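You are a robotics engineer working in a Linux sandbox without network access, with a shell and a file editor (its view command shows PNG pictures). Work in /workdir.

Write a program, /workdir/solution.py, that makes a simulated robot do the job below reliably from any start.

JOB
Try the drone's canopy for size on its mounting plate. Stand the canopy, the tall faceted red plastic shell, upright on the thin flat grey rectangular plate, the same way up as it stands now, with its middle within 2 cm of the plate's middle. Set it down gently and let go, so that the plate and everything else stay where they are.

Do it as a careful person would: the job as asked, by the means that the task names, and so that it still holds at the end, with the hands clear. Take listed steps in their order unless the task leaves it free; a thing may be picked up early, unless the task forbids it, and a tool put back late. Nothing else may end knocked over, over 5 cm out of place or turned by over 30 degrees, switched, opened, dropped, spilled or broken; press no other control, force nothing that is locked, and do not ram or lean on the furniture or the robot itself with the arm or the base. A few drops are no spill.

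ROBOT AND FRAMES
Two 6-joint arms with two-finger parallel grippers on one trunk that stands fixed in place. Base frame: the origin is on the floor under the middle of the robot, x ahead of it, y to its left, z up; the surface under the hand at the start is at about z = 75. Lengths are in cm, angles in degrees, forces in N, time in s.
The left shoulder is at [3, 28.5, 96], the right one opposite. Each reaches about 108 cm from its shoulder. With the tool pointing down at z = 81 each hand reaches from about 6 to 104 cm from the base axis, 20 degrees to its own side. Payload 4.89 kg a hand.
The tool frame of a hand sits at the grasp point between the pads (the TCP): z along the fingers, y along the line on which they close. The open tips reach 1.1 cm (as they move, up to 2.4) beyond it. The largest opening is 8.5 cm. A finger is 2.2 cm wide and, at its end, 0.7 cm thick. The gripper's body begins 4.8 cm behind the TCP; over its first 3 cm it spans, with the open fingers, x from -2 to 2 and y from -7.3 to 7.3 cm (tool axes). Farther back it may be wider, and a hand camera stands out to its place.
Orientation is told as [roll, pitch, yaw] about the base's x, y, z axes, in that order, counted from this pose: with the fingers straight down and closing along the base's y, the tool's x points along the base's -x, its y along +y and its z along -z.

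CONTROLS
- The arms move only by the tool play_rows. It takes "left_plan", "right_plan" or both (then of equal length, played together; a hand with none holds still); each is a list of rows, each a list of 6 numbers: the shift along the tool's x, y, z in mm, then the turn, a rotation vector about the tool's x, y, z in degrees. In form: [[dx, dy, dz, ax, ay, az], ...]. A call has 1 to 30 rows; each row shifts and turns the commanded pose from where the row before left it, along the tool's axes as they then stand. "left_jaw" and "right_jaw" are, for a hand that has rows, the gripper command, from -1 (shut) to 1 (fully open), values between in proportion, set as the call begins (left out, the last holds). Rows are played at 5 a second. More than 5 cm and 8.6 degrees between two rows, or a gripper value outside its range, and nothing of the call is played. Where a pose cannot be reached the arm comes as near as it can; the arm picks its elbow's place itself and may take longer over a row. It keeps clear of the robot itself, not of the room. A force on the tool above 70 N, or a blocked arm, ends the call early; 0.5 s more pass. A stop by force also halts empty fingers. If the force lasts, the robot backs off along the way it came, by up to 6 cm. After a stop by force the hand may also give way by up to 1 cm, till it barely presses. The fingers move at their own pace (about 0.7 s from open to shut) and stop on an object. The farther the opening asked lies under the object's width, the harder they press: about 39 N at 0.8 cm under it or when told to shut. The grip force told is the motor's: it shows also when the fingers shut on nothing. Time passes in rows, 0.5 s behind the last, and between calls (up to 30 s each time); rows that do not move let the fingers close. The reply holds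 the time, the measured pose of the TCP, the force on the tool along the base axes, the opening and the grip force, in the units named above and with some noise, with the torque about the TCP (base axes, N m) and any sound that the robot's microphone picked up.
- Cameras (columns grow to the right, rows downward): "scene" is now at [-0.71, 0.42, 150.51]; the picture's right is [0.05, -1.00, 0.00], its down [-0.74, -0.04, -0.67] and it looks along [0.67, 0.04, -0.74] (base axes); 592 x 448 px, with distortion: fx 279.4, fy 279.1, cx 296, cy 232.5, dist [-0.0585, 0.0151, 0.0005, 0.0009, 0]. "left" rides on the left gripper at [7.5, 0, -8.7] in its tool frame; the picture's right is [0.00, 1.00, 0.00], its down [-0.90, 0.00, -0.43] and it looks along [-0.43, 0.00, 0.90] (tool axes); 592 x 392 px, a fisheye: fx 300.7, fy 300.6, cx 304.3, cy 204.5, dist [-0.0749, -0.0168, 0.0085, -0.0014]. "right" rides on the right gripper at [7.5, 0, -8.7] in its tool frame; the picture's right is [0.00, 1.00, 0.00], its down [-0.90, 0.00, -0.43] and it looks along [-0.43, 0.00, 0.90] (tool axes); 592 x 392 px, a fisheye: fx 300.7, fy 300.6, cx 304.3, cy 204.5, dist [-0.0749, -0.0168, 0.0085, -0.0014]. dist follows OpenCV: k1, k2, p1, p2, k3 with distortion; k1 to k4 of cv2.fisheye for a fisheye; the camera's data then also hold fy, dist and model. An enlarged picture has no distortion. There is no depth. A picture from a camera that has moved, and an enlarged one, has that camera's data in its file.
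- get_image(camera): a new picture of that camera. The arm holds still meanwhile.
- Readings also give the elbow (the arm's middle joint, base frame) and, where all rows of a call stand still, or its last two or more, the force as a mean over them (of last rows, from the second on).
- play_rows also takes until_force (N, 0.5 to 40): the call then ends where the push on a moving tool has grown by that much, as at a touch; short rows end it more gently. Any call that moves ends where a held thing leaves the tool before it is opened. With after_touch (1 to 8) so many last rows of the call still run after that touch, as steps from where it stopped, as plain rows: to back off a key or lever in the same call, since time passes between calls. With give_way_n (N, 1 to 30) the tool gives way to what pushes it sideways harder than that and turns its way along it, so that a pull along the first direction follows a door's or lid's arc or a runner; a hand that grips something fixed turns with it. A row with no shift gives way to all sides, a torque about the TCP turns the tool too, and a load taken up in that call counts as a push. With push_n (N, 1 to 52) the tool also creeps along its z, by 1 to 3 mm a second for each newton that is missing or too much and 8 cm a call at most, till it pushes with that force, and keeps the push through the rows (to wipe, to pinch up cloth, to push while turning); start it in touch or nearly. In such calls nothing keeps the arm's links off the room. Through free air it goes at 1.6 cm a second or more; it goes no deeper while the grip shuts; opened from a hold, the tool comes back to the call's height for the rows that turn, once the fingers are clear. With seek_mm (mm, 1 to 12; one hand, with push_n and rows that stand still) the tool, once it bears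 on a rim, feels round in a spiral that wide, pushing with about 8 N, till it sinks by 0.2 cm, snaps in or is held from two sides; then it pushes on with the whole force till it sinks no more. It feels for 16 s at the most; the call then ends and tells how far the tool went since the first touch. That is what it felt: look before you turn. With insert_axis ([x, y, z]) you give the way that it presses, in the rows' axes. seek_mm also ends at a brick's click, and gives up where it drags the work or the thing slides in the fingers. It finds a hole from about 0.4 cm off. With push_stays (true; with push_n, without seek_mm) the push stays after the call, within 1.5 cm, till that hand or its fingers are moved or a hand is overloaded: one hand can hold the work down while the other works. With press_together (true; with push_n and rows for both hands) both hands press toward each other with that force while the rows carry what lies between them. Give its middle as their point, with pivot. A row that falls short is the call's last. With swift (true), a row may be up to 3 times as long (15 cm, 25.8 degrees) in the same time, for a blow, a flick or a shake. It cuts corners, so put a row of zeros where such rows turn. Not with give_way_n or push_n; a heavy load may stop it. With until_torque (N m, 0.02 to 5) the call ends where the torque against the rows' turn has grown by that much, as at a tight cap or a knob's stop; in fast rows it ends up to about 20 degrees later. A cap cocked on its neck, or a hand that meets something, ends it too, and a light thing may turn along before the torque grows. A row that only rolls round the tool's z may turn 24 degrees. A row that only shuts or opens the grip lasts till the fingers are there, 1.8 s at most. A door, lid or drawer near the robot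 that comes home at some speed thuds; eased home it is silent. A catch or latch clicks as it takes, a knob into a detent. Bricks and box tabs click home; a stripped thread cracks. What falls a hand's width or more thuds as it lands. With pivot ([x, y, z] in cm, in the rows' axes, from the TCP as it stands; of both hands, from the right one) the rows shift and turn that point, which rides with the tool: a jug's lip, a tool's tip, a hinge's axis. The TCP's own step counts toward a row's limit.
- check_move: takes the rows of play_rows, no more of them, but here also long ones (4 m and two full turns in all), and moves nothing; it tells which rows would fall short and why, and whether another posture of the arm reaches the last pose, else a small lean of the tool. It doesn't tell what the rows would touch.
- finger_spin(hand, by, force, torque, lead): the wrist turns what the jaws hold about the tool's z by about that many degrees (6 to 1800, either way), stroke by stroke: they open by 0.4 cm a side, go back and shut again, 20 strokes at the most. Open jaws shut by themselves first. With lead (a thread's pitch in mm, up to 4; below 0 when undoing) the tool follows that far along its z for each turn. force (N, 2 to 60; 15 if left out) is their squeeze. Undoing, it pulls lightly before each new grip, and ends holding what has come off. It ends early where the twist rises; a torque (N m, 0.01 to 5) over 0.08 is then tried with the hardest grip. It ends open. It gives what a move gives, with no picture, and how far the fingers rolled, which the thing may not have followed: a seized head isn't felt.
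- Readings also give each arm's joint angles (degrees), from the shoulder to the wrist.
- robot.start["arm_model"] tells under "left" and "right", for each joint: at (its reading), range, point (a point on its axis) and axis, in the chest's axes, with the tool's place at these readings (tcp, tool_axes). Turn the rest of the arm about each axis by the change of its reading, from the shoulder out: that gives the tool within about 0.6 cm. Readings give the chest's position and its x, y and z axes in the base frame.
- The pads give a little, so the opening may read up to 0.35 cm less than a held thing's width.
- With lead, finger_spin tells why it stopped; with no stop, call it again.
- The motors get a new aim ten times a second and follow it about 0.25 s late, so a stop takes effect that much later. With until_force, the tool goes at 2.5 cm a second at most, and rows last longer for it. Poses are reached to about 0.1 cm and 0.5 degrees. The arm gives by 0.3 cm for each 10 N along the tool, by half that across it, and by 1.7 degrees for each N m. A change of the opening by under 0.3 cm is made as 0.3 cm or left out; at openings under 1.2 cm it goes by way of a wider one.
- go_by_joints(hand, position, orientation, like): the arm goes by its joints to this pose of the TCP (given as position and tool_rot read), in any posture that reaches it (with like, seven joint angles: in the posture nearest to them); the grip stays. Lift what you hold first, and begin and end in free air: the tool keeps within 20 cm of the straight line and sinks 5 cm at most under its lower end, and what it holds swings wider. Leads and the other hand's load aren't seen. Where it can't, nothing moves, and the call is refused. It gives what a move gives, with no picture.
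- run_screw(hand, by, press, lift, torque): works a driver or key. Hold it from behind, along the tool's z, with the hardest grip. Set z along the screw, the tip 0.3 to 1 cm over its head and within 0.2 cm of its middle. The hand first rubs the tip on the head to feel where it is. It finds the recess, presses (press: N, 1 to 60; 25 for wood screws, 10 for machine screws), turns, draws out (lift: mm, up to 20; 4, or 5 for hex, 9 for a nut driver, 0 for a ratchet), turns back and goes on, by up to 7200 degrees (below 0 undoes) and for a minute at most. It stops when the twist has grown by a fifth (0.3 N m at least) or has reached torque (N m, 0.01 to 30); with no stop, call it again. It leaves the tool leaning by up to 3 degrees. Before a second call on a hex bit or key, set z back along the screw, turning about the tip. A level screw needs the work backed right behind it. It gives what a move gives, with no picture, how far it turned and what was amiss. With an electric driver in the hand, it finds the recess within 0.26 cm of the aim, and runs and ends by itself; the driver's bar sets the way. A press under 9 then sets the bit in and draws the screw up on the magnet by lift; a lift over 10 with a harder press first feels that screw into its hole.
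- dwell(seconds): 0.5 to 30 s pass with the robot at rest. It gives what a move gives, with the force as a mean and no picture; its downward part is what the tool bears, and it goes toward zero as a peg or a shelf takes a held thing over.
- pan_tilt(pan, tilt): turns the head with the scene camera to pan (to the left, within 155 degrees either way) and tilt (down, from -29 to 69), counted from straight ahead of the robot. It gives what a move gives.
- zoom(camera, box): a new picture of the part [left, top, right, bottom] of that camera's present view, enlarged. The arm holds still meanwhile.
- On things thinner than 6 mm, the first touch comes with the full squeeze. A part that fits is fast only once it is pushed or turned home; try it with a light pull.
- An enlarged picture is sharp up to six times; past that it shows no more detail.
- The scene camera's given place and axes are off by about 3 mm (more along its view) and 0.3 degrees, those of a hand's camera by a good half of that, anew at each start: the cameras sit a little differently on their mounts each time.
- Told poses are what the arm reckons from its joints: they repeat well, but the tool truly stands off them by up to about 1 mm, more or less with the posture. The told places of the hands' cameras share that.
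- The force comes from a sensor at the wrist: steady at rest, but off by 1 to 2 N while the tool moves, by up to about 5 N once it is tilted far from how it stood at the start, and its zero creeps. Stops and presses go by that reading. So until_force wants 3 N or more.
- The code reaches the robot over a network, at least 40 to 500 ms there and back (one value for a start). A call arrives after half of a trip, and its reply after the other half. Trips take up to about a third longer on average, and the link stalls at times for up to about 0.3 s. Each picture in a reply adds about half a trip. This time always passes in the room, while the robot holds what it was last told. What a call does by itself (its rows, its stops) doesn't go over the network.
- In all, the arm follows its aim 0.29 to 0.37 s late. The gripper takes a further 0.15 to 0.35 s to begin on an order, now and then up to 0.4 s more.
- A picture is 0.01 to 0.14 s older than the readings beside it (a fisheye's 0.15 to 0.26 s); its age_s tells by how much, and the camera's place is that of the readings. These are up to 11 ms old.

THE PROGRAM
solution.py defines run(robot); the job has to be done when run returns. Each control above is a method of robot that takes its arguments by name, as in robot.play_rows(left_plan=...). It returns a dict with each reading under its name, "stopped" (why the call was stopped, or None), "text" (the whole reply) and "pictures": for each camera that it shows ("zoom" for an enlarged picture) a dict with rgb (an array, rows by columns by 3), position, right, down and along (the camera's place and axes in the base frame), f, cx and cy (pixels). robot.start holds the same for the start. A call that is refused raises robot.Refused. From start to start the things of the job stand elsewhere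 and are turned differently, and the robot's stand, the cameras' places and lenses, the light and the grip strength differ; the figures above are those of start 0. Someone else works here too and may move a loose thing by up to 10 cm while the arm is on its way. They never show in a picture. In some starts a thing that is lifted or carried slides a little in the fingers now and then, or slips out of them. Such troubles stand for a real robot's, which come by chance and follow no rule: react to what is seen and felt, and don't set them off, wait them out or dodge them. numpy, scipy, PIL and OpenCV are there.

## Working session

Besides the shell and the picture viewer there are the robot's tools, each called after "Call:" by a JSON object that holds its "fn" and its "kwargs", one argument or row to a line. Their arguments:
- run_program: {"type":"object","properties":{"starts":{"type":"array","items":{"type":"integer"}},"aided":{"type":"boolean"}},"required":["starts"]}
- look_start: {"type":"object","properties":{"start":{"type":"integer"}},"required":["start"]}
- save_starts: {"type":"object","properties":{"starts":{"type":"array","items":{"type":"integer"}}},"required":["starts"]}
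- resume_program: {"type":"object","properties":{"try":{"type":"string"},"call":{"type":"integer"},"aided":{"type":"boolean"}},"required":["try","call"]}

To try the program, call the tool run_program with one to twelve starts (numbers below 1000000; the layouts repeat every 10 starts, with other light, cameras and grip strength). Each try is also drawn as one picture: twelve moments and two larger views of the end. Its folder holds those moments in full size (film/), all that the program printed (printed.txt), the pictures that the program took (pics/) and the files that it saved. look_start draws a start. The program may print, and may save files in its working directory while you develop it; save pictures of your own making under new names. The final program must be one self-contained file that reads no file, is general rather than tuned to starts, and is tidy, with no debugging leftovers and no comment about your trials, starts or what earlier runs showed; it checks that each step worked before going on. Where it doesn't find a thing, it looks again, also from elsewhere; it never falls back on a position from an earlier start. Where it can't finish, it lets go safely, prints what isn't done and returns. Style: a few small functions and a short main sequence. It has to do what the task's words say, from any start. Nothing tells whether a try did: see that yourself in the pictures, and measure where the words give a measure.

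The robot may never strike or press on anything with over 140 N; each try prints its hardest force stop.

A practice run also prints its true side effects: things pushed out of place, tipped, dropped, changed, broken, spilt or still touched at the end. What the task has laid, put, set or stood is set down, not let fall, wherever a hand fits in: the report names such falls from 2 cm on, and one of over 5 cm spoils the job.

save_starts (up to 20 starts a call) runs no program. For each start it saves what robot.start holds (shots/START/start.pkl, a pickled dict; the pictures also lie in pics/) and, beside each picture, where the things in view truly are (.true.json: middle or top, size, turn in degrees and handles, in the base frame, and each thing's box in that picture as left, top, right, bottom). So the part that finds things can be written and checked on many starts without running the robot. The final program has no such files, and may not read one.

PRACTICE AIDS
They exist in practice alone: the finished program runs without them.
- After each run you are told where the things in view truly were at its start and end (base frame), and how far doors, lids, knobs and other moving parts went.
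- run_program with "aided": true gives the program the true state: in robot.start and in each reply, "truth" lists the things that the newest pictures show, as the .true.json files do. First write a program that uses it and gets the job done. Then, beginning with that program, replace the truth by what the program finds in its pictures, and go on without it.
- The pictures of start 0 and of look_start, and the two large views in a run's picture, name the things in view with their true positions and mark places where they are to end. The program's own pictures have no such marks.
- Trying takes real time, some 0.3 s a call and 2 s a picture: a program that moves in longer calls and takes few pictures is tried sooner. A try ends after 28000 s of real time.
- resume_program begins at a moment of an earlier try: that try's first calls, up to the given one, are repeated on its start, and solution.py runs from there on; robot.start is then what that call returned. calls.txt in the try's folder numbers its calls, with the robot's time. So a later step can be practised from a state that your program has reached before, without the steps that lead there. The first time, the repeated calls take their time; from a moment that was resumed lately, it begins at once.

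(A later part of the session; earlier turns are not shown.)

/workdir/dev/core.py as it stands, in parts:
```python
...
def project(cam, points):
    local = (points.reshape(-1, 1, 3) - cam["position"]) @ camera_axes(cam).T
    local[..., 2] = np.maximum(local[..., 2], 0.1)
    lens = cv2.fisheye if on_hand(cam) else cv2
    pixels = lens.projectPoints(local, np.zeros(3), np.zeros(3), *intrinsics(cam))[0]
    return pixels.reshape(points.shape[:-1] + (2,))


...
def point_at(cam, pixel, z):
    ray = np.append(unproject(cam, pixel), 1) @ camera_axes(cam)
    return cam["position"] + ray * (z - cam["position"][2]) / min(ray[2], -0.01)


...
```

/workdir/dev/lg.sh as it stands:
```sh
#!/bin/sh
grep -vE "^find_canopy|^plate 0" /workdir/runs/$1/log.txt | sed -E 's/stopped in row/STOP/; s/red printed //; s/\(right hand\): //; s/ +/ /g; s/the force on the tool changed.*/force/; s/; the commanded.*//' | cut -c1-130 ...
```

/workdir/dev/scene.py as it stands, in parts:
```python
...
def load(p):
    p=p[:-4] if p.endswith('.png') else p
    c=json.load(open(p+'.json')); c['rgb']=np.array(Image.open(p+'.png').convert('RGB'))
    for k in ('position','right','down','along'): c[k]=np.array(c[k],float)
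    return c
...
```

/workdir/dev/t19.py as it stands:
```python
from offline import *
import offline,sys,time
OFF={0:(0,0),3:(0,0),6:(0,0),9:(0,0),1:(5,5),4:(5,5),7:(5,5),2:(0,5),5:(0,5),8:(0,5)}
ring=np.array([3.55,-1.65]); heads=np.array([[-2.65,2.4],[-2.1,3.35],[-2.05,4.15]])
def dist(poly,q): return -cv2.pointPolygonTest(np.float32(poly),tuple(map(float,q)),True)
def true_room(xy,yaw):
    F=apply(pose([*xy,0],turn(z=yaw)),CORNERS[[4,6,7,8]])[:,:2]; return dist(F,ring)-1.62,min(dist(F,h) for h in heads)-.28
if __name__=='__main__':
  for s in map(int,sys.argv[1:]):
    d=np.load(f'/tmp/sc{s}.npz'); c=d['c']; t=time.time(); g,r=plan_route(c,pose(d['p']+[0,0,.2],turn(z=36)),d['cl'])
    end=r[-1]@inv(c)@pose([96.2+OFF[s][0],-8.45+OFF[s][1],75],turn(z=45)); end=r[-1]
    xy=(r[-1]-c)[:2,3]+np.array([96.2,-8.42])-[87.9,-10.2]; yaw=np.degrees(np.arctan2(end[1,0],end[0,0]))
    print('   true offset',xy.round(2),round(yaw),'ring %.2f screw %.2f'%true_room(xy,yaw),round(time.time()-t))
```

```bash
cd /workdir; sed -n 420,640p dev/core.py; cat dev/shim.py; cat dev/scene.py; cat dev/t29.py
```

```text
    midway = [foot_at(leaning(midway[i], lean, -0.6 * abs(lean)), height) for i in (1, 3, 5)]
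    return [foot_at(start, height), *midway, over]


def plan_route(start, grip, landing, plate, obstacles):
    """The way to the plate that keeps the canopy low and leads round what stands in between."""
    near = obstacles.data[np.minimum(canopy_gaps(start, obstacles.data), canopy_gaps(landing, obstacles.data)) < 5]
    plans = []
    for lift, bow, lean in itertools.product((1, 1.5, 3.2), np.arange(-4.5, 5, 0.5), (0, 5, -5, 9, -9)):
        route = make_route(start, landing, plate, lift, bow, lean)
        way = way_through(route)
        crowding = shortfall(canopy_gaps(way[3:], near).min(0), 1)
        crowding += 30 * shortfall(hand_room(way[3:] @ grip, GRIP_WIDTH, obstacles), 1.2)
        plans.append((crowding + 30 * lift + 0.3 * (abs(bow) + abs(lean)), route))
        NOTE(plans.append(plans.pop() + (lift, bow, lean, least(canopy_gaps(way[3:], near).min(0)), hand_room(way[3:] @ grip, GRIP_WIDTH, obstacles))), quiet=True)
    cost, route = min(plans, key=lambda plan: plan[0])[:2]
    NOTE("route", cost, *min(plans, key=lambda plan: plan[0])[2:], "off", (landing - plate)[:2, 3], heading(landing))
    if cost > 200:
        raise Trouble("no clear way to the plate is seen")
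    return route


def plan_carry(canopy, plate, cams):
    standing, flat = sort_cloud(edge_cloud(cams, canopy), canopy, plate)
    landing, obstacles = plan_landing(canopy, plate, standing, flat), cKDTree(standing)
    grip, start = plan_grip(canopy, landing, obstacles)
    return start @ grip, plan_route(start, grip, landing, plate, obstacles), landing


# ---------------------------------------------------------------- the arm

class Hand:
    """One arm, moved along straight lines that end at an unexpected touch."""

    def __init__(self, robot, side):
        self.robot, self.side, self.reply = robot, side, robot.start

    def read(self, name):
        return self.reply[f"{self.side}_{name}"]

    def tool(self):
        return pose(self.read("position"), turn(*self.read("tool_rot")) * turn(y=180))

    def holds(self):
        return self.read("gripper_force") > 10

    def picture(self):
        return picture(self.robot, self.side)

    def play(self, rows, **options):
        self.reply = self.robot.play_rows(**{f"{self.side}_plan": rows}, **options)
        return self.reply["stopped"]

    def set_gap(self, gap):
        self.play([[0] * 6] * 6, **{f"{self.side}_jaw": gap / 4.25 - 1})

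    def feel_to(self, goal, step, force):
        """Go toward a pose in steps of this length; tell why the arm stopped early, if it did."""
        change = inv(self.tool()) @ goal
        angle = np.degrees(Rotation.from_matrix(change[:3, :3]).magnitude())
        poses = glide(self.tool(), goal, 1 + int(max(norm(change[:3, 3]) / step, angle / 6)))
        steps = inv(poses[:-1]) @ poses[1:]
        rows = np.c_[10 * steps[:, :3, 3], Rotation.from_matrix(steps[:, :3, :3]).as_rotvec(degrees=True)].tolist()
        for first in range(0, len(rows), 30):
            if self.play(rows[first:first + 30], until_force=force):
                break
        return self.reply["stopped"]

    def move(self, *goals, step=2.5, force=10):
        for goal in goals:
            stopped = self.feel_to(goal, step, force)
            if stopped or norm((self.tool() - goal)[:3, 3]) > 0.7:
                raise Trouble(stopped or "the arm falls short of its goal")


# ---------------------------------------------------------------- the job

def spot_canopy(robot, last_seen=None):
    """The canopy's rough pose from the head, or else from a hand's camera, or else as last seen."""
    for pan, camera in [(0, "scene"), (-30, "scene"), (30, "scene"), (0, "right"), (0, "left")]:
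        robot.pan_tilt(pan=pan, tilt=40)
        cam = picture(robot, camera)
        for outline in red_patches(cam)[:3]:
            canopy = find_canopy([zoom_on(robot, camera, point_at(cam, outline.mean(0), TABLE + MIDDLE[2]))])
            if canopy is not None:
                return canopy
    return last_seen


def survey(hand, canopy, spread):
    """Pictures of the canopy's surroundings from a ring of places above its near side."""
    inward = 1 if hand.side == "right" else -1
    frame = pose([*canopy[:2, 3], SAFE_HEIGHT], turn(z=45 * inward))
    cams = []
    for angle in np.radians(range(60, 361, 50)):
        place = [-6 + 10 * spread * (np.cos(angle) - 1), inward * (7 * spread * np.sin(angle) - 2), 0]
        hand.move(frame @ pose(place, turn(180, -35)))
        cams.append(hand.picture())
    return cams


def locate(hand, canopy, plate, spread):
    """Survey pictures with the poses of the canopy and the plate; a plate that the canopy hides keeps its pose."""
    cams = survey(hand, canopy, spread)
    canopy = find_canopy(cams)
    if canopy is None:
        raise Trouble("the canopy is not seen clearly")
    seen = find_plate(cams, canopy[:3, 3])
    if seen is None and (plate is None or norm((plate - canopy)[:3, 3]) > 6.5):
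        raise Trouble("the plate is not found")
    return cams, canopy, plate if seen is None else seen


def stands_on(canopy, plate):
    middle = apply(inv(plate) @ canopy, MIDDLE)[0] - MIDDLE
    NOTE("stands_on", middle, norm(middle[:2]), np.degrees(np.arccos(canopy[2, 2])))
    return norm(middle[:2]) < 1.75 and abs(middle[2]) < 0.6 and canopy[2, 2] > np.cos(np.radians(7))


def grasp(hand, canopy, tool):
    """Take the canopy with the tool at this pose; return the canopy's pose in the tool's frame."""
    _, back, above = way_out(tool)
    hand.move(above)
    for goal, step, force in ((back, 2.5, 8), (tool, 1, 5)):
        hand.move(goal, step=step, force=force)
        if track_canopy(hand.picture(), canopy, STANDING)[1] > 0.7:
            raise Trouble("the canopy has moved")
    hand.set_gap(SQUEEZE_GAP)
    canopy, shift = track_canopy(hand.picture(), canopy, ANY_WAY)
    if not hand.holds() or shift > 2.5:
        raise Trouble("the canopy does not sit in the fingers as planned")
    return inv(hand.tool()) @ canopy


def check_hold(hand, held):
    """The canopy's present pose in the tool's frame, and how far it has slid."""
    if not hand.holds():
        raise Trouble("the canopy has slipped out")
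    canopy, slide = track_canopy(hand.picture(), hand.tool() @ held, BETWEEN_PADS)
    return inv(hand.tool()) @ canopy, slide


def check_plate(robot, plate, seen_before):
    seen = glimpse_plate(robot, plate)
    if seen_before is not None and (seen is None or norm(seen - seen_before) > 0.7):
        raise Trouble("the plate is not seen where it was")


def carry(hand, held, stop):
    """Bring the canopy to a pose, making up for any slide; return its pose in the tool's frame."""
    for _ in range(3):
        hand.move(stop @ inv(held), step=0.5, force=6)
        held, slide = check_hold(hand, held)
        if slide < 0.35:
            break
    return held


def touch_down(hand):
    hand.feel_to(at_height(hand.tool(), TABLE + GRIP_POINT[2] - 1.5), step=0.15, force=3)


def move_canopy(hand, canopy, plate, cams):
    """Carry the canopy onto the plate and let go; at any trouble on the way, carry it back."""
    plate_seen = glimpse_plate(hand.robot, plate)
    tool, route, landing = plan_carry(canopy, plate, cams)
    held, passed = grasp(hand, canopy, tool), []
    try:
        for stop in route:
            if len(passed) in (0, len(route) - 1):
                check_plate(hand.robot, plate, plate_seen)
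            held = carry(hand, held, stop)
            passed.append(stop)
        if not hand.feel_to(foot_at(landing, landing[2, 3] + 0.5) @ inv(held), step=0.2, force=3):
            touch_down(hand)
        held, _ = check_hold(hand, held)
        if not stands_on(hand.tool() @ held, plate):
            raise Trouble("the canopy has not come to rest on the plate")
    except Trouble:
        for stop in reversed(passed if hand.holds() else []):
            held = carry(hand, held, stop)
        raise
    hand.set_gap(OPEN_GAP)


def withdraw(hand):
    """Set down whatever is still held, let go and rise clear of everything."""
    if hand.holds():
        touch_down(hand)
    hand.set_gap(OPEN_GAP)
    if hand.tool()[2, 3] < TABLE + 14:
        hand.feel_to(way_out(hand.tool())[1], step=1, force=10)
    hand.feel_to(at_height(hand.tool(), max(SAFE_HEIGHT, hand.tool()[2, 3])), step=2.5, force=10)


def run(robot):
    canopy, plate, spread = spot_canopy(robot), None, 1
    if canopy is None:
        print("Not done: the canopy is not found.")
        return
    hand = Hand(robot, "right" if heading(canopy) > 0 else "left")
    withdraw(hand)
    for tries_left in reversed(range(ATTEMPTS)):
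        try:
            cams, canopy, plate = locate(hand, canopy, plate, spread)
            if stands_on(canopy, plate):
                print("Done: the canopy stands on the plate.")
                return
            if tries_left:
                move_canopy(hand, canopy, plate, cams)
                canopy = plate
            withdraw(hand)
        except (Trouble, robot.Refused) as trouble:
            print(f"Looking again: {trouble}.")
            withdraw(hand)
            canopy, spread = spot_canopy(robot, canopy), 1 + 0.2 * (tries_left % 2)
    print("Not done: the canopy is not seen to stand on the plate.")


import time as _time
_LOG = []
def _fmt(a):
    if isinstance(a, np.ndarray) and a.shape == (4, 4):
        return f"{a[:3,3].round(2)} {Rotation.from_matrix(a[:3,:3]).as_euler('xyz',degrees=True).round(1)}"
    if isinstance(a, (float, np.floating)): return f"{a:.2f}"
    if isinstance(a, np.ndarray): return np.array2string(a.round(2), max_line_width=200, suppress_small=True)
    return str(a)
def NOTE(*a, quiet=False):
    if quiet: return
    _LOG.append(' '.join(map(_fmt, a)))
    if __name__ == 'offline': print(_LOG[-1])
class _Spy:
    def __init__(s, r): s.r = r; s.start = r.start; s.Refused = r.Refused; s.n = 0; s.last = {}
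    def __getattr__(s, name):
        def f(**k):
            o = getattr(s.r, name)(**k); s.n += 1
            if name == 'play_rows' and (o['stopped'] or o['right_position'][2] < 95):
                NOTE(' ', s.n, 't', o['t'], o['right_position'], 'F', o['right_force'], 'gap', o['right_finger_gap'], o['right_gripper_force'], (o['stopped'] or '')[:75])
            for t in o.get('truth', []):
                c = t.get('centre'); key = t['name']
                if not c or not any(w in key for w in ('canopy', 'mounting plate', 'red tail', "painter", 'dispenser', 'soldering iron', 'quadcopter')) or "'s a" in key: continue
                v = np.array([*c, (t.get('yaw') or 0) / 10, (t.get('tilt') or 0) / 10])
                if key not in s.last: s.last[key] = v
                if abs(s.last[key] - v).max() > .15: NOTE('    truth', s.n, key, c, t.get('yaw'), t.get('tilt')); s.last[key] = v
            return o
        return f
_run = run
def run(robot):
    import builtins
    pr = builtins.print
    builtins.print = lambda *a: (NOTE('PRINT', *a), pr(*a))
    t = _time.process_time()
    try: _run(_Spy(robot))
    finally:
        builtins.print = pr
        NOTE('cpu', _time.process_time() - t)
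        open('log.txt', 'w').write('\n'.join(_LOG) + '\n')
import sys,glob,json,time,os; sys.path.insert(0,'/workdir/dev')
from offline import *
from PIL import Image
def load(p):
    p=p[:-4] if p.endswith('.png') else p
    c=json.load(open(p+'.json')); c['rgb']=np.array(Image.open(p+'.png').convert('RGB'))
    for k in ('position','right','down','along'): c[k]=np.array(c[k],float)
    return c
def surveycams(run):
    cams=[load(p) for p in sorted(glob.glob(f'/workdir/runs/{run}/pics/*_right.png'))[1:12]]
    return [c for c in cams if c['position'][2]>108 and c['position'][0]>60][:7]
def make(run):
    cams=surveycams(run); c=find_canopy(cams); p=find_plate(cams,c[:3,3]); cl=edge_cloud(cams,c)
    np.savez(f'/tmp/s_{run}.npz',c=c,p=p,cl=cl); print(run,len(cams),len(cl))
if __name__=='__main__':
    for r in sys.argv[1:]: make(r)
import offline as O
from offline import *
from t19 import true_room
import glob,time,sys
np.set_printoptions(linewidth=220,suppress=True)
for f in sorted(glob.glob('/tmp/s_*.npz'))[int(sys.argv[1])::2]:
    d=np.load(f); c=d['c']; t=time.time(); O.edge_cloud=lambda *a:d['cl']
    tool,r,l=plan_carry(c,d['p'],None)
    xy=(l-c)[:2,3]+np.array([96.2,-8.42])-[87.9,-10.2]
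    print('  ',f[7:-4],'ring %.2f screw %.2f'%true_room(xy,heading(l)),round(time.time()-t))
```

View /workdir/start0/pics/000_scene.png

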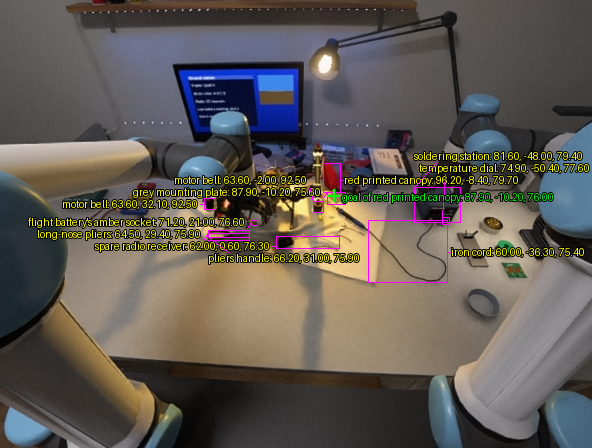

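```bash
cd /workdir; ls runs; ls runs/013_start8; dev/lg.sh 013_start8 1,140
```

```text
002_start1
003_start0
004_start0
005_start0
006_start0
007_start1
007_start2
007_start3
007_start4
007_start5
007_start6
007_start7
007_start8
008_start3
009_start0
009_start7
010_start0
010_start7
011_start10
011_start11
011_start12
011_start13
012_start11
012_start12
012_start13
012_start8
013_start11
013_start13
013_start8
calls.txt
film
film.png
log.txt
pics
printed.txt
solution.py
stands_on [ 7.76 -3.64 -0.78] 8.57 0.28
glimpse 0.98 [86.36 -5.17 75.85]
grip [ 1.9 -0.28 4.8 ] [180. -43. 0.] [96.42 -3.45 75.07] [ 0.1 0.3 44.9] [0.33 1.25]
route 42.51 1 -3.00 9 0.51 0.92 off [-0.66 0.38] 59.89
 24 t 75.30 [93.77, -6.55, 86.52] F [-0.6, -0.5, 0.2] gap 6.72 0.10 
track 0.98 [96.41 -3.5 75.07] [ 0.1 0.3 44.7] 0.06
 26 t 79.80 [97.99, -2.27, 79.83] F [-1.1, -0.7, 0.2] gap 6.72 0.10 
track 0.96 [96.39 -3.55 75.07] [ 0.1 0.3 45. ] 0.11
 28 t 82.60 [97.98, -2.28, 79.82] F [-1.1, -0.3, 0.3] gap 4.67 17.60 
track 0.96 [96.55 -3.61 75.12] [ 0. -0.2 43.8] 0.30
glimpse 0.95 [86.65 -5.06 75.85]
 32 t 85.40 [97.91, -2.06, 81.51] F [-1.1, -0.4, -0.4] gap 4.56 18.00 
 truth 32 canopy [96.5, -3.2, 80.3] -90.00 1
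track 0.96 [96.67 -3.28 75.71] [-0.1 0.2 44.8] 1.15
 34 t 87.00 [97.69, -2.28, 82.63] F [-0.8, -0.5, -0.3] gap 4.56 17.40 
 truth 34 canopy [96.2, -3.4, 81.4] -90.00 1
track 0.97 [96.39 -3.49 76.8 ] [ 0.5 0.6 45.1] 0.06
 36 t 89.30 [95.72, 0.39, 83.4] F [-0.2, -0.2, -0.8] gap 4.56 16.80 
 truth 36 canopy [94.3, -0.5, 82.0] -87.00 10
track 0.95 [94.24 0.17 77.53] [ 9. -5.4 47.5] 0.04
 38 t 91.70 [92.51, 0.09, 83.41] F [0.2, 0.4, -0.5] gap 4.56 17.60 
 truth 38 canopy [91.1, -1.0, 82.1] -83.00 10
track 0.97 [91.06 -0.25 77.53] [ 8.7 -5.6 52.2] 0.03
 40 t 94.10 [89.26, -0.15, 83.38] F [0.2, 0.0, -0.5] gap 4.56 17.50 
 truth 40 canopy [88.0, -1.3, 82.0] -77.00 10
track 0.91 [87.76 -0.62 77.5 ] [ 9.4 -5.5 57.9] 0.06
glimpse 0.74 [86.6 -5.43 75.85]
 44 t 95.60 [89.25, -0.14, 83.35] F [0.0, 0.0, -0.6] gap 4.56 17.20 
track 0.94 [87.77 -0.59 77.45] [ 9.4 -5.5 57.4] 0.05
 46 t 98.00 [92.5, 0.13, 83.4] F [-0.4, -0.4, 0.0] gap 4.56 17.10 
 truth 46 canopy [91.1, -0.9, 82.0] -83.00 10
track 0.96 [91.02 -0.25 77.45] [ 8.7 -5.3 52.4] 0.06
 48 t 100.40 [95.76, 0.34, 83.45] F [-0.7, 0.0, -0.2] gap 4.56 16.80 
 truth 48 canopy [94.3, -0.6, 82.1] -88.00 10
track 0.95 [94.3 0.12 77.55] [ 8.5 -5.5 47.2] 0.08
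 50 t 102.80 [97.77, -2.28, 82.65] F [-0.9, 0.4, -0.3] gap 4.56 17.20 
 truth 50 canopy [96.3, -3.4, 81.4] -90.00 1
track 0.95 [96.48 -3.46 76.79] [ 0.2 0.3 45.1] 0.05
PRINT Looking again: the plate is not seen where it was.
 52 t 106.50 [97.77, -2.25, 80.95] F [-1.0, 0.0, 1.6] gap 4.56 17.70 STOP 15 force
 truth 52 canopy [96.3, -3.4, 79.7] -90.00 1
 53 t 108.90 [97.77, -2.25, 80.95] F [-0.6, -0.3, 0.5] gap 6.72 0.00 
 54 t 113.30 [93.48, -6.56, 87.56] F [-0.9, -0.7, -0.1] gap 6.72 0.10 
stands_on [ 7.87 -3.67 -0.77] 8.68 0.49
glimpse 0.98 [86.33 -5.18 75.85]
grip [ 1.9 -0.28 4.8 ] [180. -43. 0.] [96.48 -3.41 75.08] [ 0.4 0.3 45.1] [0.34 1.07]
route 48.82 1 -3.00 9 0.45 1.01 off [-1.16 -0.62] 60.07
 77 t 182.10 [93.81, -6.62, 86.43] F [-0.7, -0.8, 0.9] gap 6.72 0.10 
track 0.99 [96.44 -3.49 75.08] [ 0.4 0.3 45.1] 0.09
 79 t 186.70 [98.09, -2.34, 79.91] F [-0.9, -1.4, 0.0] gap 6.72 0.00 
track 0.98 [96.43 -3.53 75.08] [ 0.4 0.3 45.1] 0.14
 81 t 189.60 [98.08, -2.36, 79.91] F [-1.1, -1.0, 0.3] gap 4.73 17.80 
 truth 81 canopy [96.4, -3.6, 79.7] -91.00 0
track 0.96 [96.65 -3.63 75.09] [ 0.1 -0.3 43.6] 0.37
glimpse 0.94 [86.62 -5.07 75.85]
 85 t 191.70 [97.87, -2.02, 81.61] F [-0.5, -0.6, -0.2] gap 4.73 18.20 
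 truth 85 canopy [96.2, -3.3, 81.4] -90.00 1
track 0.94 [96.38 -3.37 76.8 ] [ 0.9 0.3 45.2] 0.07
 87 t 194.30 [95.36, 0.4, 82.41] F [0.2, -0.4, -0.3] gap 4.73 17.90 
 truth 87 canopy [93.8, -0.9, 82.1] -87.00 10
track 0.93 [93.75 -0.18 77.5 ] [ 8.9 -5.2 47.8] 0.06
 89 t 196.90 [91.8, -0.38, 82.44] F [0.1, -0.6, -0.6] gap 4.61 15.90 
 truth 89 canopy [90.3, -2.0, 81.6] -78.00 11
track 0.91 [90.24 -1.25 77.13] [ 7.9 -7.2 56.1] 0.64
 91 t 198.20 [91.98, -0.24, 82.71] F [-0.6, -0.6, -0.9] gap 4.61 15.60 
 truth 91 canopy [90.3, -1.8, 82.0] -82.00 10
track 0.89 [90.14 -1.14 77.42] [ 9.5 -5. 53.2] 0.11
 93 t 200.80 [88.44, -1.09, 82.81] F [0.4, -0.3, -0.2] gap 4.61 16.20 
 truth 93 canopy [86.9, -2.8, 82.1] -77.00 10
track 0.79 [86.78 -2.03 77.51] [ 9.1 -5.9 57.8] 0.12
glimpse 0.63 [86.54 -5.53 75.85]
 97 t 202.30 [88.42, -1.05, 82.82] F [-0.2, 0.0, -1.1] gap 4.61 15.60 
track 0.77 [86.74 -2.05 77.52] [ 8.7 -5.5 57.3] 0.05
 99 t 205.60 [91.98, -0.26, 82.73] F [-0.9, -0.7, -0.4] gap 4.56 18.10 
 truth 99 canopy [90.2, -1.9, 81.7] -83.00 11
track 0.92 [90.22 -1.03 77.24] [ 9.2 -7.4 52.1] 0.37
 101 t 206.80 [91.99, -0.15, 82.94] F [-0.5, -0.5, -0.6] gap 4.56 18.20 
 truth 101 canopy [90.3, -1.8, 82.0] -82.00 10
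track 0.94 [90.1 -1.09 77.44] [ 9.2 -5.4 52.7] 0.08
 103 t 209.40 [95.74, 0.57, 83.0] F [-1.3, -1.8, -0.9] gap 4.56 18.00 
 truth 103 canopy [93.9, -0.9, 82.0] -88.00 10
track 0.93 [93.86 -0.16 77.47] [ 8.8 -6. 47.6] 0.08
 105 t 211.90 [98.27, -1.77, 82.17] F [-0.7, -0.6, -0.2] gap 4.56 18.20 
 truth 105 canopy [96.3, -3.3, 81.5] -91.00 1
track 0.94 [96.51 -3.39 76.84] [ 0.1 0.5 44.4] 0.08
PRINT Looking again: the plate is not seen where it was.
 107 t 215.80 [98.29, -1.72, 80.45] F [-0.7, -1.0, 1.1] gap 4.56 18.60 STOP 15 force
 truth 107 canopy [96.3, -3.2, 79.7] -91.00 1
 108 t 218.40 [98.29, -1.72, 80.45] F [-0.9, -1.4, 0.3] gap 6.77 0.10 
 109 t 222.80 [94.16, -5.42, 87.49] F [-0.8, -0.9, -0.5] gap 6.77 0.20 
stands_on [ 7.87 -3.55 -0.75] 8.63 0.43
glimpse 0.98 [86.37 -5.15 75.85]
grip [ 1.9 -0.28 4.8 ] [180. -43. 0.] [96.46 -3.33 75.1 ] [ 0.2 0.4 44.4] [0.42 1.15]
route 39.49 1 -3.00 9 0.56 1.31 off [-1.1 -0.2] 54.38
 132 t 287.30 [93.7, -6.43, 86.45] F [-0.5, -0.4, 0.5] gap 6.77 0.00 
track 0.99 [96.47 -3.41 75.1 ] [ 0.2 0.4 44.4] 0.08
 134 t 291.90 [98.03, -2.12, 79.97] F [-1.7, -1.3, 0.2] gap 6.77 0.10 
track 0.93 [96.41 -3.45 75.1 ] [ 0.2 0.4 44.1] 0.15
 136 t 294.70 [98.03, -2.13, 79.97] F [-1.4, -1.3, 0.3] gap 4.67 17.80 
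 truth 136 canopy [96.3, -3.4, 79.7] -91.00 0
track 0.92 [96.61 -3.5 75.09] [-0.1 -0.4 44. ] 0.25
glimpse 0.97 [86.66 -5.07 75.85]
 140 t 296.80 [97.95, -1.94, 81.67] F [-0.6, -0.5, -0.7] gap 4.67 17.70 
 truth 140 canopy [96.3, -3.2, 81.4] -91.00 1
track 0.96 [96.43 -3.3 76.84] [ 0.7 0.2 44. ] 0.05
 142 t 299.40 [95.53, 0.66, 82.48] F [-0.4, -0.9, 0.0] gap 4.67 18.30 
 truth 142 canopy [93.9, -0.6, 82.1] -88.00 10
track 0.97 [9.384e+01 8.000e-02 7.756e+01] [ 9.2 -5. 46.7] 0.06
 144 t 301.90 [92.13, -0.02, 82.44] F [-0.2, 0.0, -0.1] gap 4.67 17.60 
 truth 144 canopy [90.6, -1.4, 82.0] -86.00 10
track 0.92 [90.45 -0.67 77.52] [ 9.1 -5.2 49.4] 0.07
 146 t 304.50 [88.67, -0.66, 82.35] F [0.3, 0.0, -0.3] gap 4.67 17.40 
 truth 146 canopy [87.2, -2.1, 82.0] -82.00 10
track 0.76 [87.12 -1.36 77.43] [ 9. -5.8 52.8] 0.08
glimpse 0.74 [86.63 -5.33 75.85]
 150 t 306.10 [88.58, -0.75, 82.34] F [-0.3, -0.4, -0.3] gap 4.67 17.70 
track 0.79 [87. -1.48 77.41] [ 9. -5.8 52.9] 0.04
 152 t 308.70 [92.14, -0.06, 82.46] F [-0.2, -0.5, -0.1] gap 4.67 17.30 
 truth 152 canopy [90.6, -1.4, 82.1] -86.00 10
track 0.93 [90.44 -0.72 77.51] [ 9.2 -4.8 49.4] 0.09
 154 t 311.30 [95.57, 0.68, 82.49] F [-1.3, -0.7, -0.5] gap 4.67 18.00 
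 truth 154 canopy [93.9, -0.6, 82.1] -89.00 10
track 0.97 [93.89 0.16 77.49] [ 8.9 -5.6 46. ] 0.03
 156 t 314.10 [98.0, -1.99, 81.71] F [-1.0, -0.4, -0.5] gap 4.67 17.10 
 truth 156 canopy [96.3, -3.3, 81.5] -91.00 1
track 0.94 [96.46 -3.43 76.82] [ 0. 0.5 44.3] 0.08
PRINT Looking again: the plate is not seen where it was.
 158 t 317.90 [98.01, -1.99, 79.95] F [-0.5, -0.6, 1.1] gap 4.67 17.40 STOP 15 force
 truth 158 canopy [96.3, -3.3, 79.7] -91.00 1
 159 t 320.30 [98.01, -1.99, 79.96] F [-0.8, -0.9, 0.5] gap 6.77 0.00 
 160 t 324.70 [93.64, -6.23, 86.65] F [-0.7, 0.1, -0.1] gap 6.77 0.10 
stands_on [ 7.99 -3.55 -0.94] 8.74 0.61
glimpse 0.97 [86.25 -5.14 76. ]
grip [ 1.9 -0.28 4.8 ] [180. -43. 0.] [96.48 -3.3 75.06] [ 0.2 0.6 44. ] [0.22 1.3 ]
route 39.51 1 -3.00 9 0.48 0.88 off [-1.2 -0.4] 49.04
 183 t 393.90 [93.75, -6.42, 86.48] F [-1.3, -0.5, 0.4] gap 6.77 0.10 
track 0.99 [96.49 -3.37 75.06] [ 0.2 0.6 44.2] 0.09
 185 t 398.50 [98.07, -2.15, 79.82] F [-0.9, -1.0, 0.4] gap 6.77 0.20 
track 0.94 [96.45 -3.45 75.06] [ 0.2 0.6 44.3] 0.18
 187 t 401.50 [98.08, -2.18, 79.82] F [-1.5, -1.2, 0.3] gap 4.73 18.20 
```

```bash
cd /workdir; ls runs/013_start8/film | head -20; ls runs/013_start8/pics | head -20; ls runs/013_start8/pics | wc -l; python3 - <<'E'
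import json,glob
f=sorted(glob.glob('/workdir/shots/8/pics/*.true.json'))
print(f)
for t in json.load(open(f[-1])) if isinstance(json.load(open(f[-1])),list) else json.load(open(f[-1])).get('things',[]):
    print({k:v for k,v in t.items() if k!='box'})
E
```

```text
00_0s.png
01_35s.png
02_94s.png
03_120s.png
04_187s.png
05_229s.png
06_325s.png
07_402s.png
08_439s.png
09_504s.png
10_558s.png
11_604s.png
000_left.json
000_left.png
000_right.json
000_right.png
000_scene.json
000_scene.png
002_scene.json
002_scene.png
003_scene.json
003_scene.png
004_zoom.json
004_zoom.png
010_right.json
010_right.png
012_right.json
012_right.png
015_right.json
015_right.png
017_right.json
017_right.png
306
['/workdir/shots/8/pics/000_left.true.json', '/workdir/shots/8/pics/000_right.true.json', '/workdir/shots/8/pics/000_scene.true.json']
{'name': 'red printed canopy', 'centre': [96.2, -3.4, 79.7], 'size': [8.1, 7.6, 9.4], 'yaw': -90.0, 'tilt': 0, 'foot_top_z': [75.0, 84.4]}
{'name': 'grey mounting plate', 'centre': [87.9, -5.2, 75.6], 'size': [6.0, 4.4, 0.2], 'yaw': -142.0, 'tilt': 1, 'foot_top_z': [75.5, 75.8]}
{'name': 'iron cord', 'centre': [60.0, -31.3, 75.4], 'corners': [[74.7, -40.0, 77.2], [69.5, -16.1, 76.3], [51.0, -28.2, 75.2], [52.6, -39.3, 75.2]], 'top_z': 77.2}
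{'name': 'red propeller nut', 'centre': [63.6, 3.0, 94.7], 'size': [1.3, 1.1, 1.8], 'yaw': -90.0, 'tilt': 0, 'foot_top_z': [93.9, 95.6]}
{'name': 'soldering station power button', 'centre': [75.7, -46.2, 81.4], 'handles': [[75.5, -46.2, 81.4]], 'moves': 'slides', 'axis': [1.0, 0.0, 0.0], 'now': -0.0, 'shut_open': [0.0, 0.2]}
{'name': 'motor bell', 'centre': [63.6, 3.0, 92.5], 'moves': 'turns', 'axis': [0.0, 0.0, 1.0], 'pivot': [63.6, 3.0, 90.8], 'now': 0.0, 'shut_open': [0.0, 360.0]}
{'name': 'temperature dial', 'centre': [74.8, -45.4, 77.6], 'handles': [[74.7, -45.4, 77.6]], 'moves': 'turns', 'axis': [1.0, 0.0, 0.0], 'pivot': [75.6, -45.4, 77.6], 'now': -60.0, 'shut_open': [-60.0, 60.0]}
{'name': 'tied jumper wire bundle', 'centre': [69.7, -10.6, 75.8], 'size': [8.9, 5.5, 0.6], 'yaw': -90.0, 'tilt': 1, 'foot_top_z': [75.4, 76.2]}
{'name': 'soldering station', 'centre': [81.6, -43.0, 79.4], 'size': [11.5, 13.2, 8.8], 'yaw': -90.0, 'tilt': 0, 'foot_top_z': [75.0, 83.8]}
{'name': 'four-wire signal lead', 'centre': [65.7, -6.9, 75.8], 'size': [6.3, 3.8, 0.6], 'yaw': -90.0, 'tilt': 1, 'foot_top_z': [75.5, 76.1]}
{'name': 'soldering iron', 'centre': [77.0, -8.8, 76.3], 'size': [20.7, 1.9, 2.2], 'yaw': -136.0, 'tilt': 25, 'foot_top_z': [74.9, 77.8]}
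{'name': 'iron stand', 'centre': [63.0, -52.0, 77.3], 'size': [15.0, 6.0, 4.6], 'yaw': 0.0, 'tilt': 0, 'foot_top_z': [75.0, 79.6]}
{'name': 'spare radio receiver', 'centre': [62.0, 5.6, 76.3], 'size': [19.3, 10.7, 1.9], 'yaw': -63.0, 'tilt': 1, 'foot_top_z': [75.2, 77.5]}
{'name': 'long-nose pliers', 'centre': [64.5, 34.4, 75.9], 'size': [14.8, 3.3, 1.1], 'yaw': -85.0, 'tilt': 0, 'foot_top_z': [75.3, 76.5]}
{'name': 'red battery lead', 'centre': [71.7, 21.3, 78.5], 'corners': [[75.0, 20.6, 81.6], [71.0, 24.9, 76.6], [69.8, 22.3, 77.2], [72.4, 19.7, 79.4]], 'top_z': 81.6}
{'name': 'black battery lead', 'centre': [71.5, 21.7, 78.3], 'corners': [[75.0, 21.2, 81.6], [70.4, 25.2, 76.6], [69.5, 22.3, 76.5], [72.9, 20.2, 79.6]], 'top_z': 81.6}
```

View /workdir/runs/013_start8/film.png

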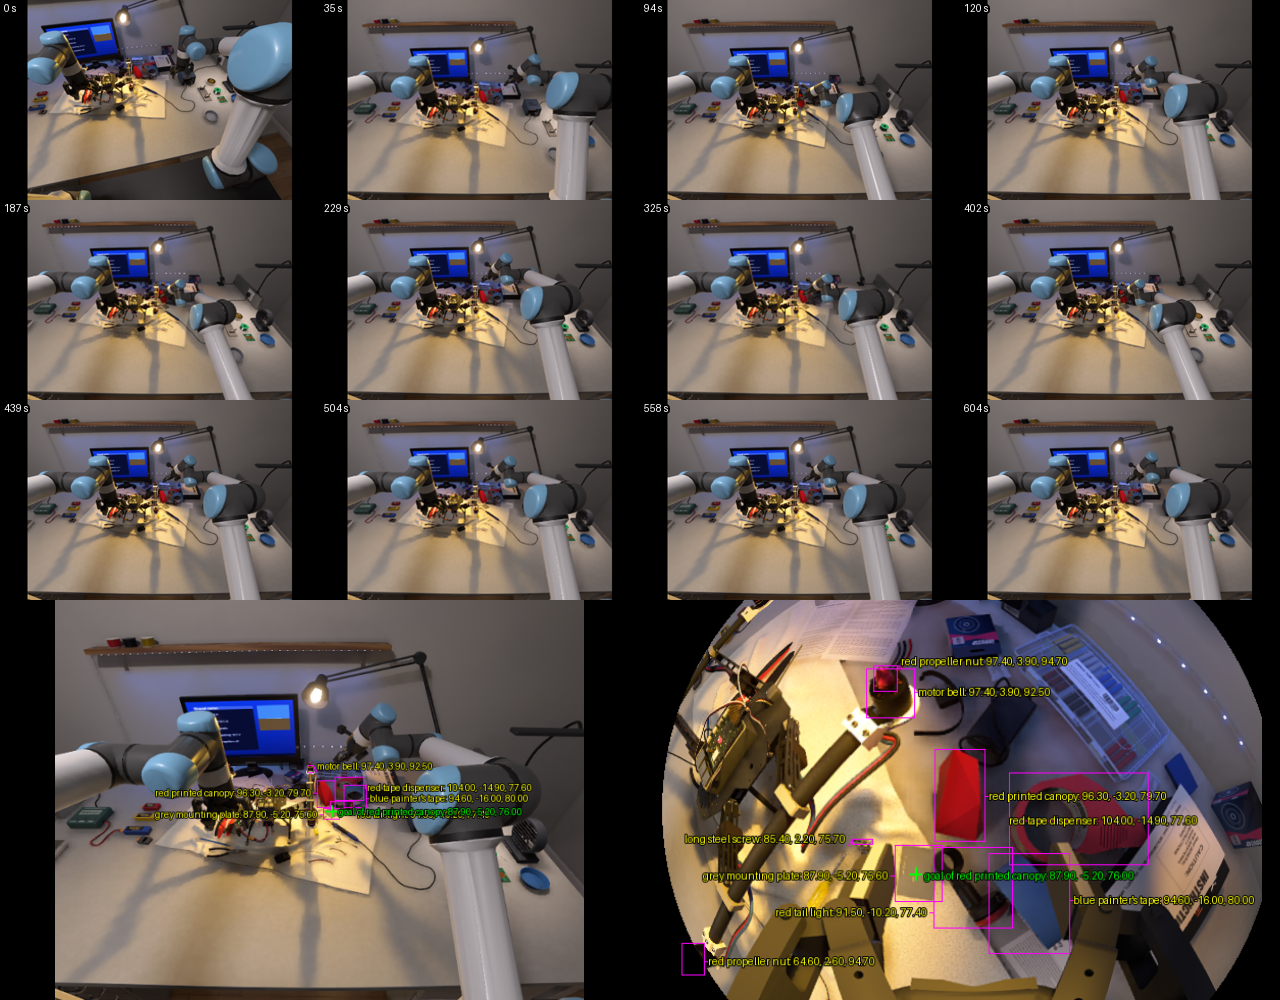

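```bash
cd /workdir/dev; cat > t40.py <<'E'
from scene import *
import sys
run=sys.argv[1]; nut=np.array(eval(sys.argv[2]))
for p in sorted(glob.glob(f'/workdir/runs/{run}/pics/*_right.png')):
    c=load(p)
    px=project(c,nut)
    if not(20<px[0]<570 and 10<px[1]<380): 
        print(p[-13:-10],'out',c['position'].round(1)); continue
    rgb=c['rgb'].astype(np.float32); red=(rgb[...,0]-rgb[...,1:].max(-1))/(rgb[...,0]+10)
    yy,xx=np.mgrid[:392,:592]; m=(red>.45)&(np.hypot(xx-px[0],yy-px[1])<2.6*c['f']/norm(c['position']-nut))
    if m.sum()<10: print(p[-13:-10],'none'); continue
    q=point_at(c,[xx[m].mean(),yy[m].mean()],nut[2])
    print(p[-13:-10],(q-nut).round(1)[:2],c['position'].round(1))
E
python3 t40.py 013_start8 96.4,3,94.7 | grep -v -e out -e none | head -70
```

```text
010 [-0.4 -0.3] [ 85.5  -7.6 110.5]
022 [ 0.  -0.9] [ 94.5 -14.6 110.7]
025 [ 0.2 -0.4] [ 93.3  -8.3 110.6]
074 [-0.4 -0.4] [ 84.   -7.4 110.6]
087 [ 0.1 -1.1] [ 94.9 -15.9 110.6]
089 [ 0.2 -0.5] [ 93.4  -8.4 110.6]
137 [0.4 0.5] [ 85.6  -7.5 110.6]
148 [ 0.9 -0.1] [ 94.7 -14.6 110.6]
151 [1.  0.3] [ 93.4  -8.2 110.6]
192 [0.5 0.4] [ 84.1  -7.3 110.6]
203 [ 1.  -0.1] [ 94.9 -15.8 110.6]
205 [1.  0.3] [ 93.5  -8.2 110.6]
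246 [0.4 0.5] [ 85.6  -7.4 110.5]
257 [ 0.9 -0.2] [ 94.6 -14.5 110.6]
259 [0.9 0.3] [ 93.4  -8.1 110.6]
304 [0.4 0.5] [ 84.1  -7.3 110.7]
314 [ 0.9 -0.1] [ 94.9 -15.7 110.7]
317 [1.  0.3] [ 93.6  -8.1 110.6]
```

```bash
cd /workdir/dev; python3 - <<'E'
from scene import *
from mont import *
E
cat mont.py; ls ../runs/013_start8/pics | grep png | awk -F_ '$1>=89 && $1<=137' | tr '\n' ' '; sed -n 72,112p ../runs/013_start8/calls.txt | cut -c1-120
```

```text
import sys
from PIL import Image, ImageDraw
out,cols=sys.argv[1],int(sys.argv[2]); fs=sys.argv[3:]
ims=[Image.open(f).convert('RGB') for f in fs]
w=max(i.width for i in ims); h=max(i.height for i in ims)
W=Image.new('RGB',(w*cols,h*((len(ims)+cols-1)//cols)))
for k,i in enumerate(ims):
    ImageDraw.Draw(i).text((3,3),'/'.join(fs[k].split('/')[-3:]),fill=(0,255,255)); W.paste(i,(w*(k%cols),h*(k//cols)))
W.save(out)
089_right.png 090_scene.png 091_zoom.png 095_right.png 098_right.png 100_right.png 101_scene.png 102_zoom.png 104_right.png 106_right.png 108_right.png 110_right.png 113_right.png 114_scene.png 115_zoom.png 117_right.png 119_right.png 121_right.png 123_right.png 126_right.png 133_scene.png 134_scene.png 135_zoom.png 137_right.png 72 152.5 s play_rows
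73 152.6 s get_image
74 159.1 s get_image
75 159.3 s zoom
76 176.3 s play_rows
77 182.1 s play_rows
78 182.2 s get_image
79 186.7 s play_rows
80 186.8 s get_image
81 189.6 s play_rows
82 189.7 s get_image
83 189.9 s get_image
84 190.1 s zoom
85 191.7 s play_rows
86 191.8 s get_image
87 194.3 s play_rows
88 194.4 s get_image
89 196.9 s play_rows
90 197.0 s get_image
91 198.2 s play_rows
92 198.3 s get_image
93 200.8 s play_rows
94 200.9 s get_image
95 201.1 s get_image
96 201.2 s zoom
97 202.3 s play_rows
98 202.4 s get_image
99 205.6 s play_rows
100 205.7 s get_image
101 206.8 s play_rows
102 206.9 s get_image
103 209.4 s play_rows
104 209.5 s get_image
105 211.9 s play_rows
106 212.1 s get_image
107 215.8 s play_rows
108 218.4 s play_rows
109 222.8 s play_rows
110 228.2 s play_rows
111 229.3 s pan_tilt
112 229.4 s get_imageTraceback (most recent call last):
  File "<stdin>", line 2, in <module>
  File "/workdir/dev/mont.py", line 3, in <module>
    out,cols=sys.argv[1],int(sys.argv[2]); fs=sys.argv[3:]
             ~~~~~~~~^^^
IndexError: list index out of range
```

```bash
cd /workdir/runs/013_start8/pics; python3 ../../../dev/mont.py /tmp/m.png 3 106_right.png 108_right.png 110_right.png 113_right.png 117_right.png 119_right.png 121_right.png 123_right.png 126_right.png
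```

```text
(no output)
```

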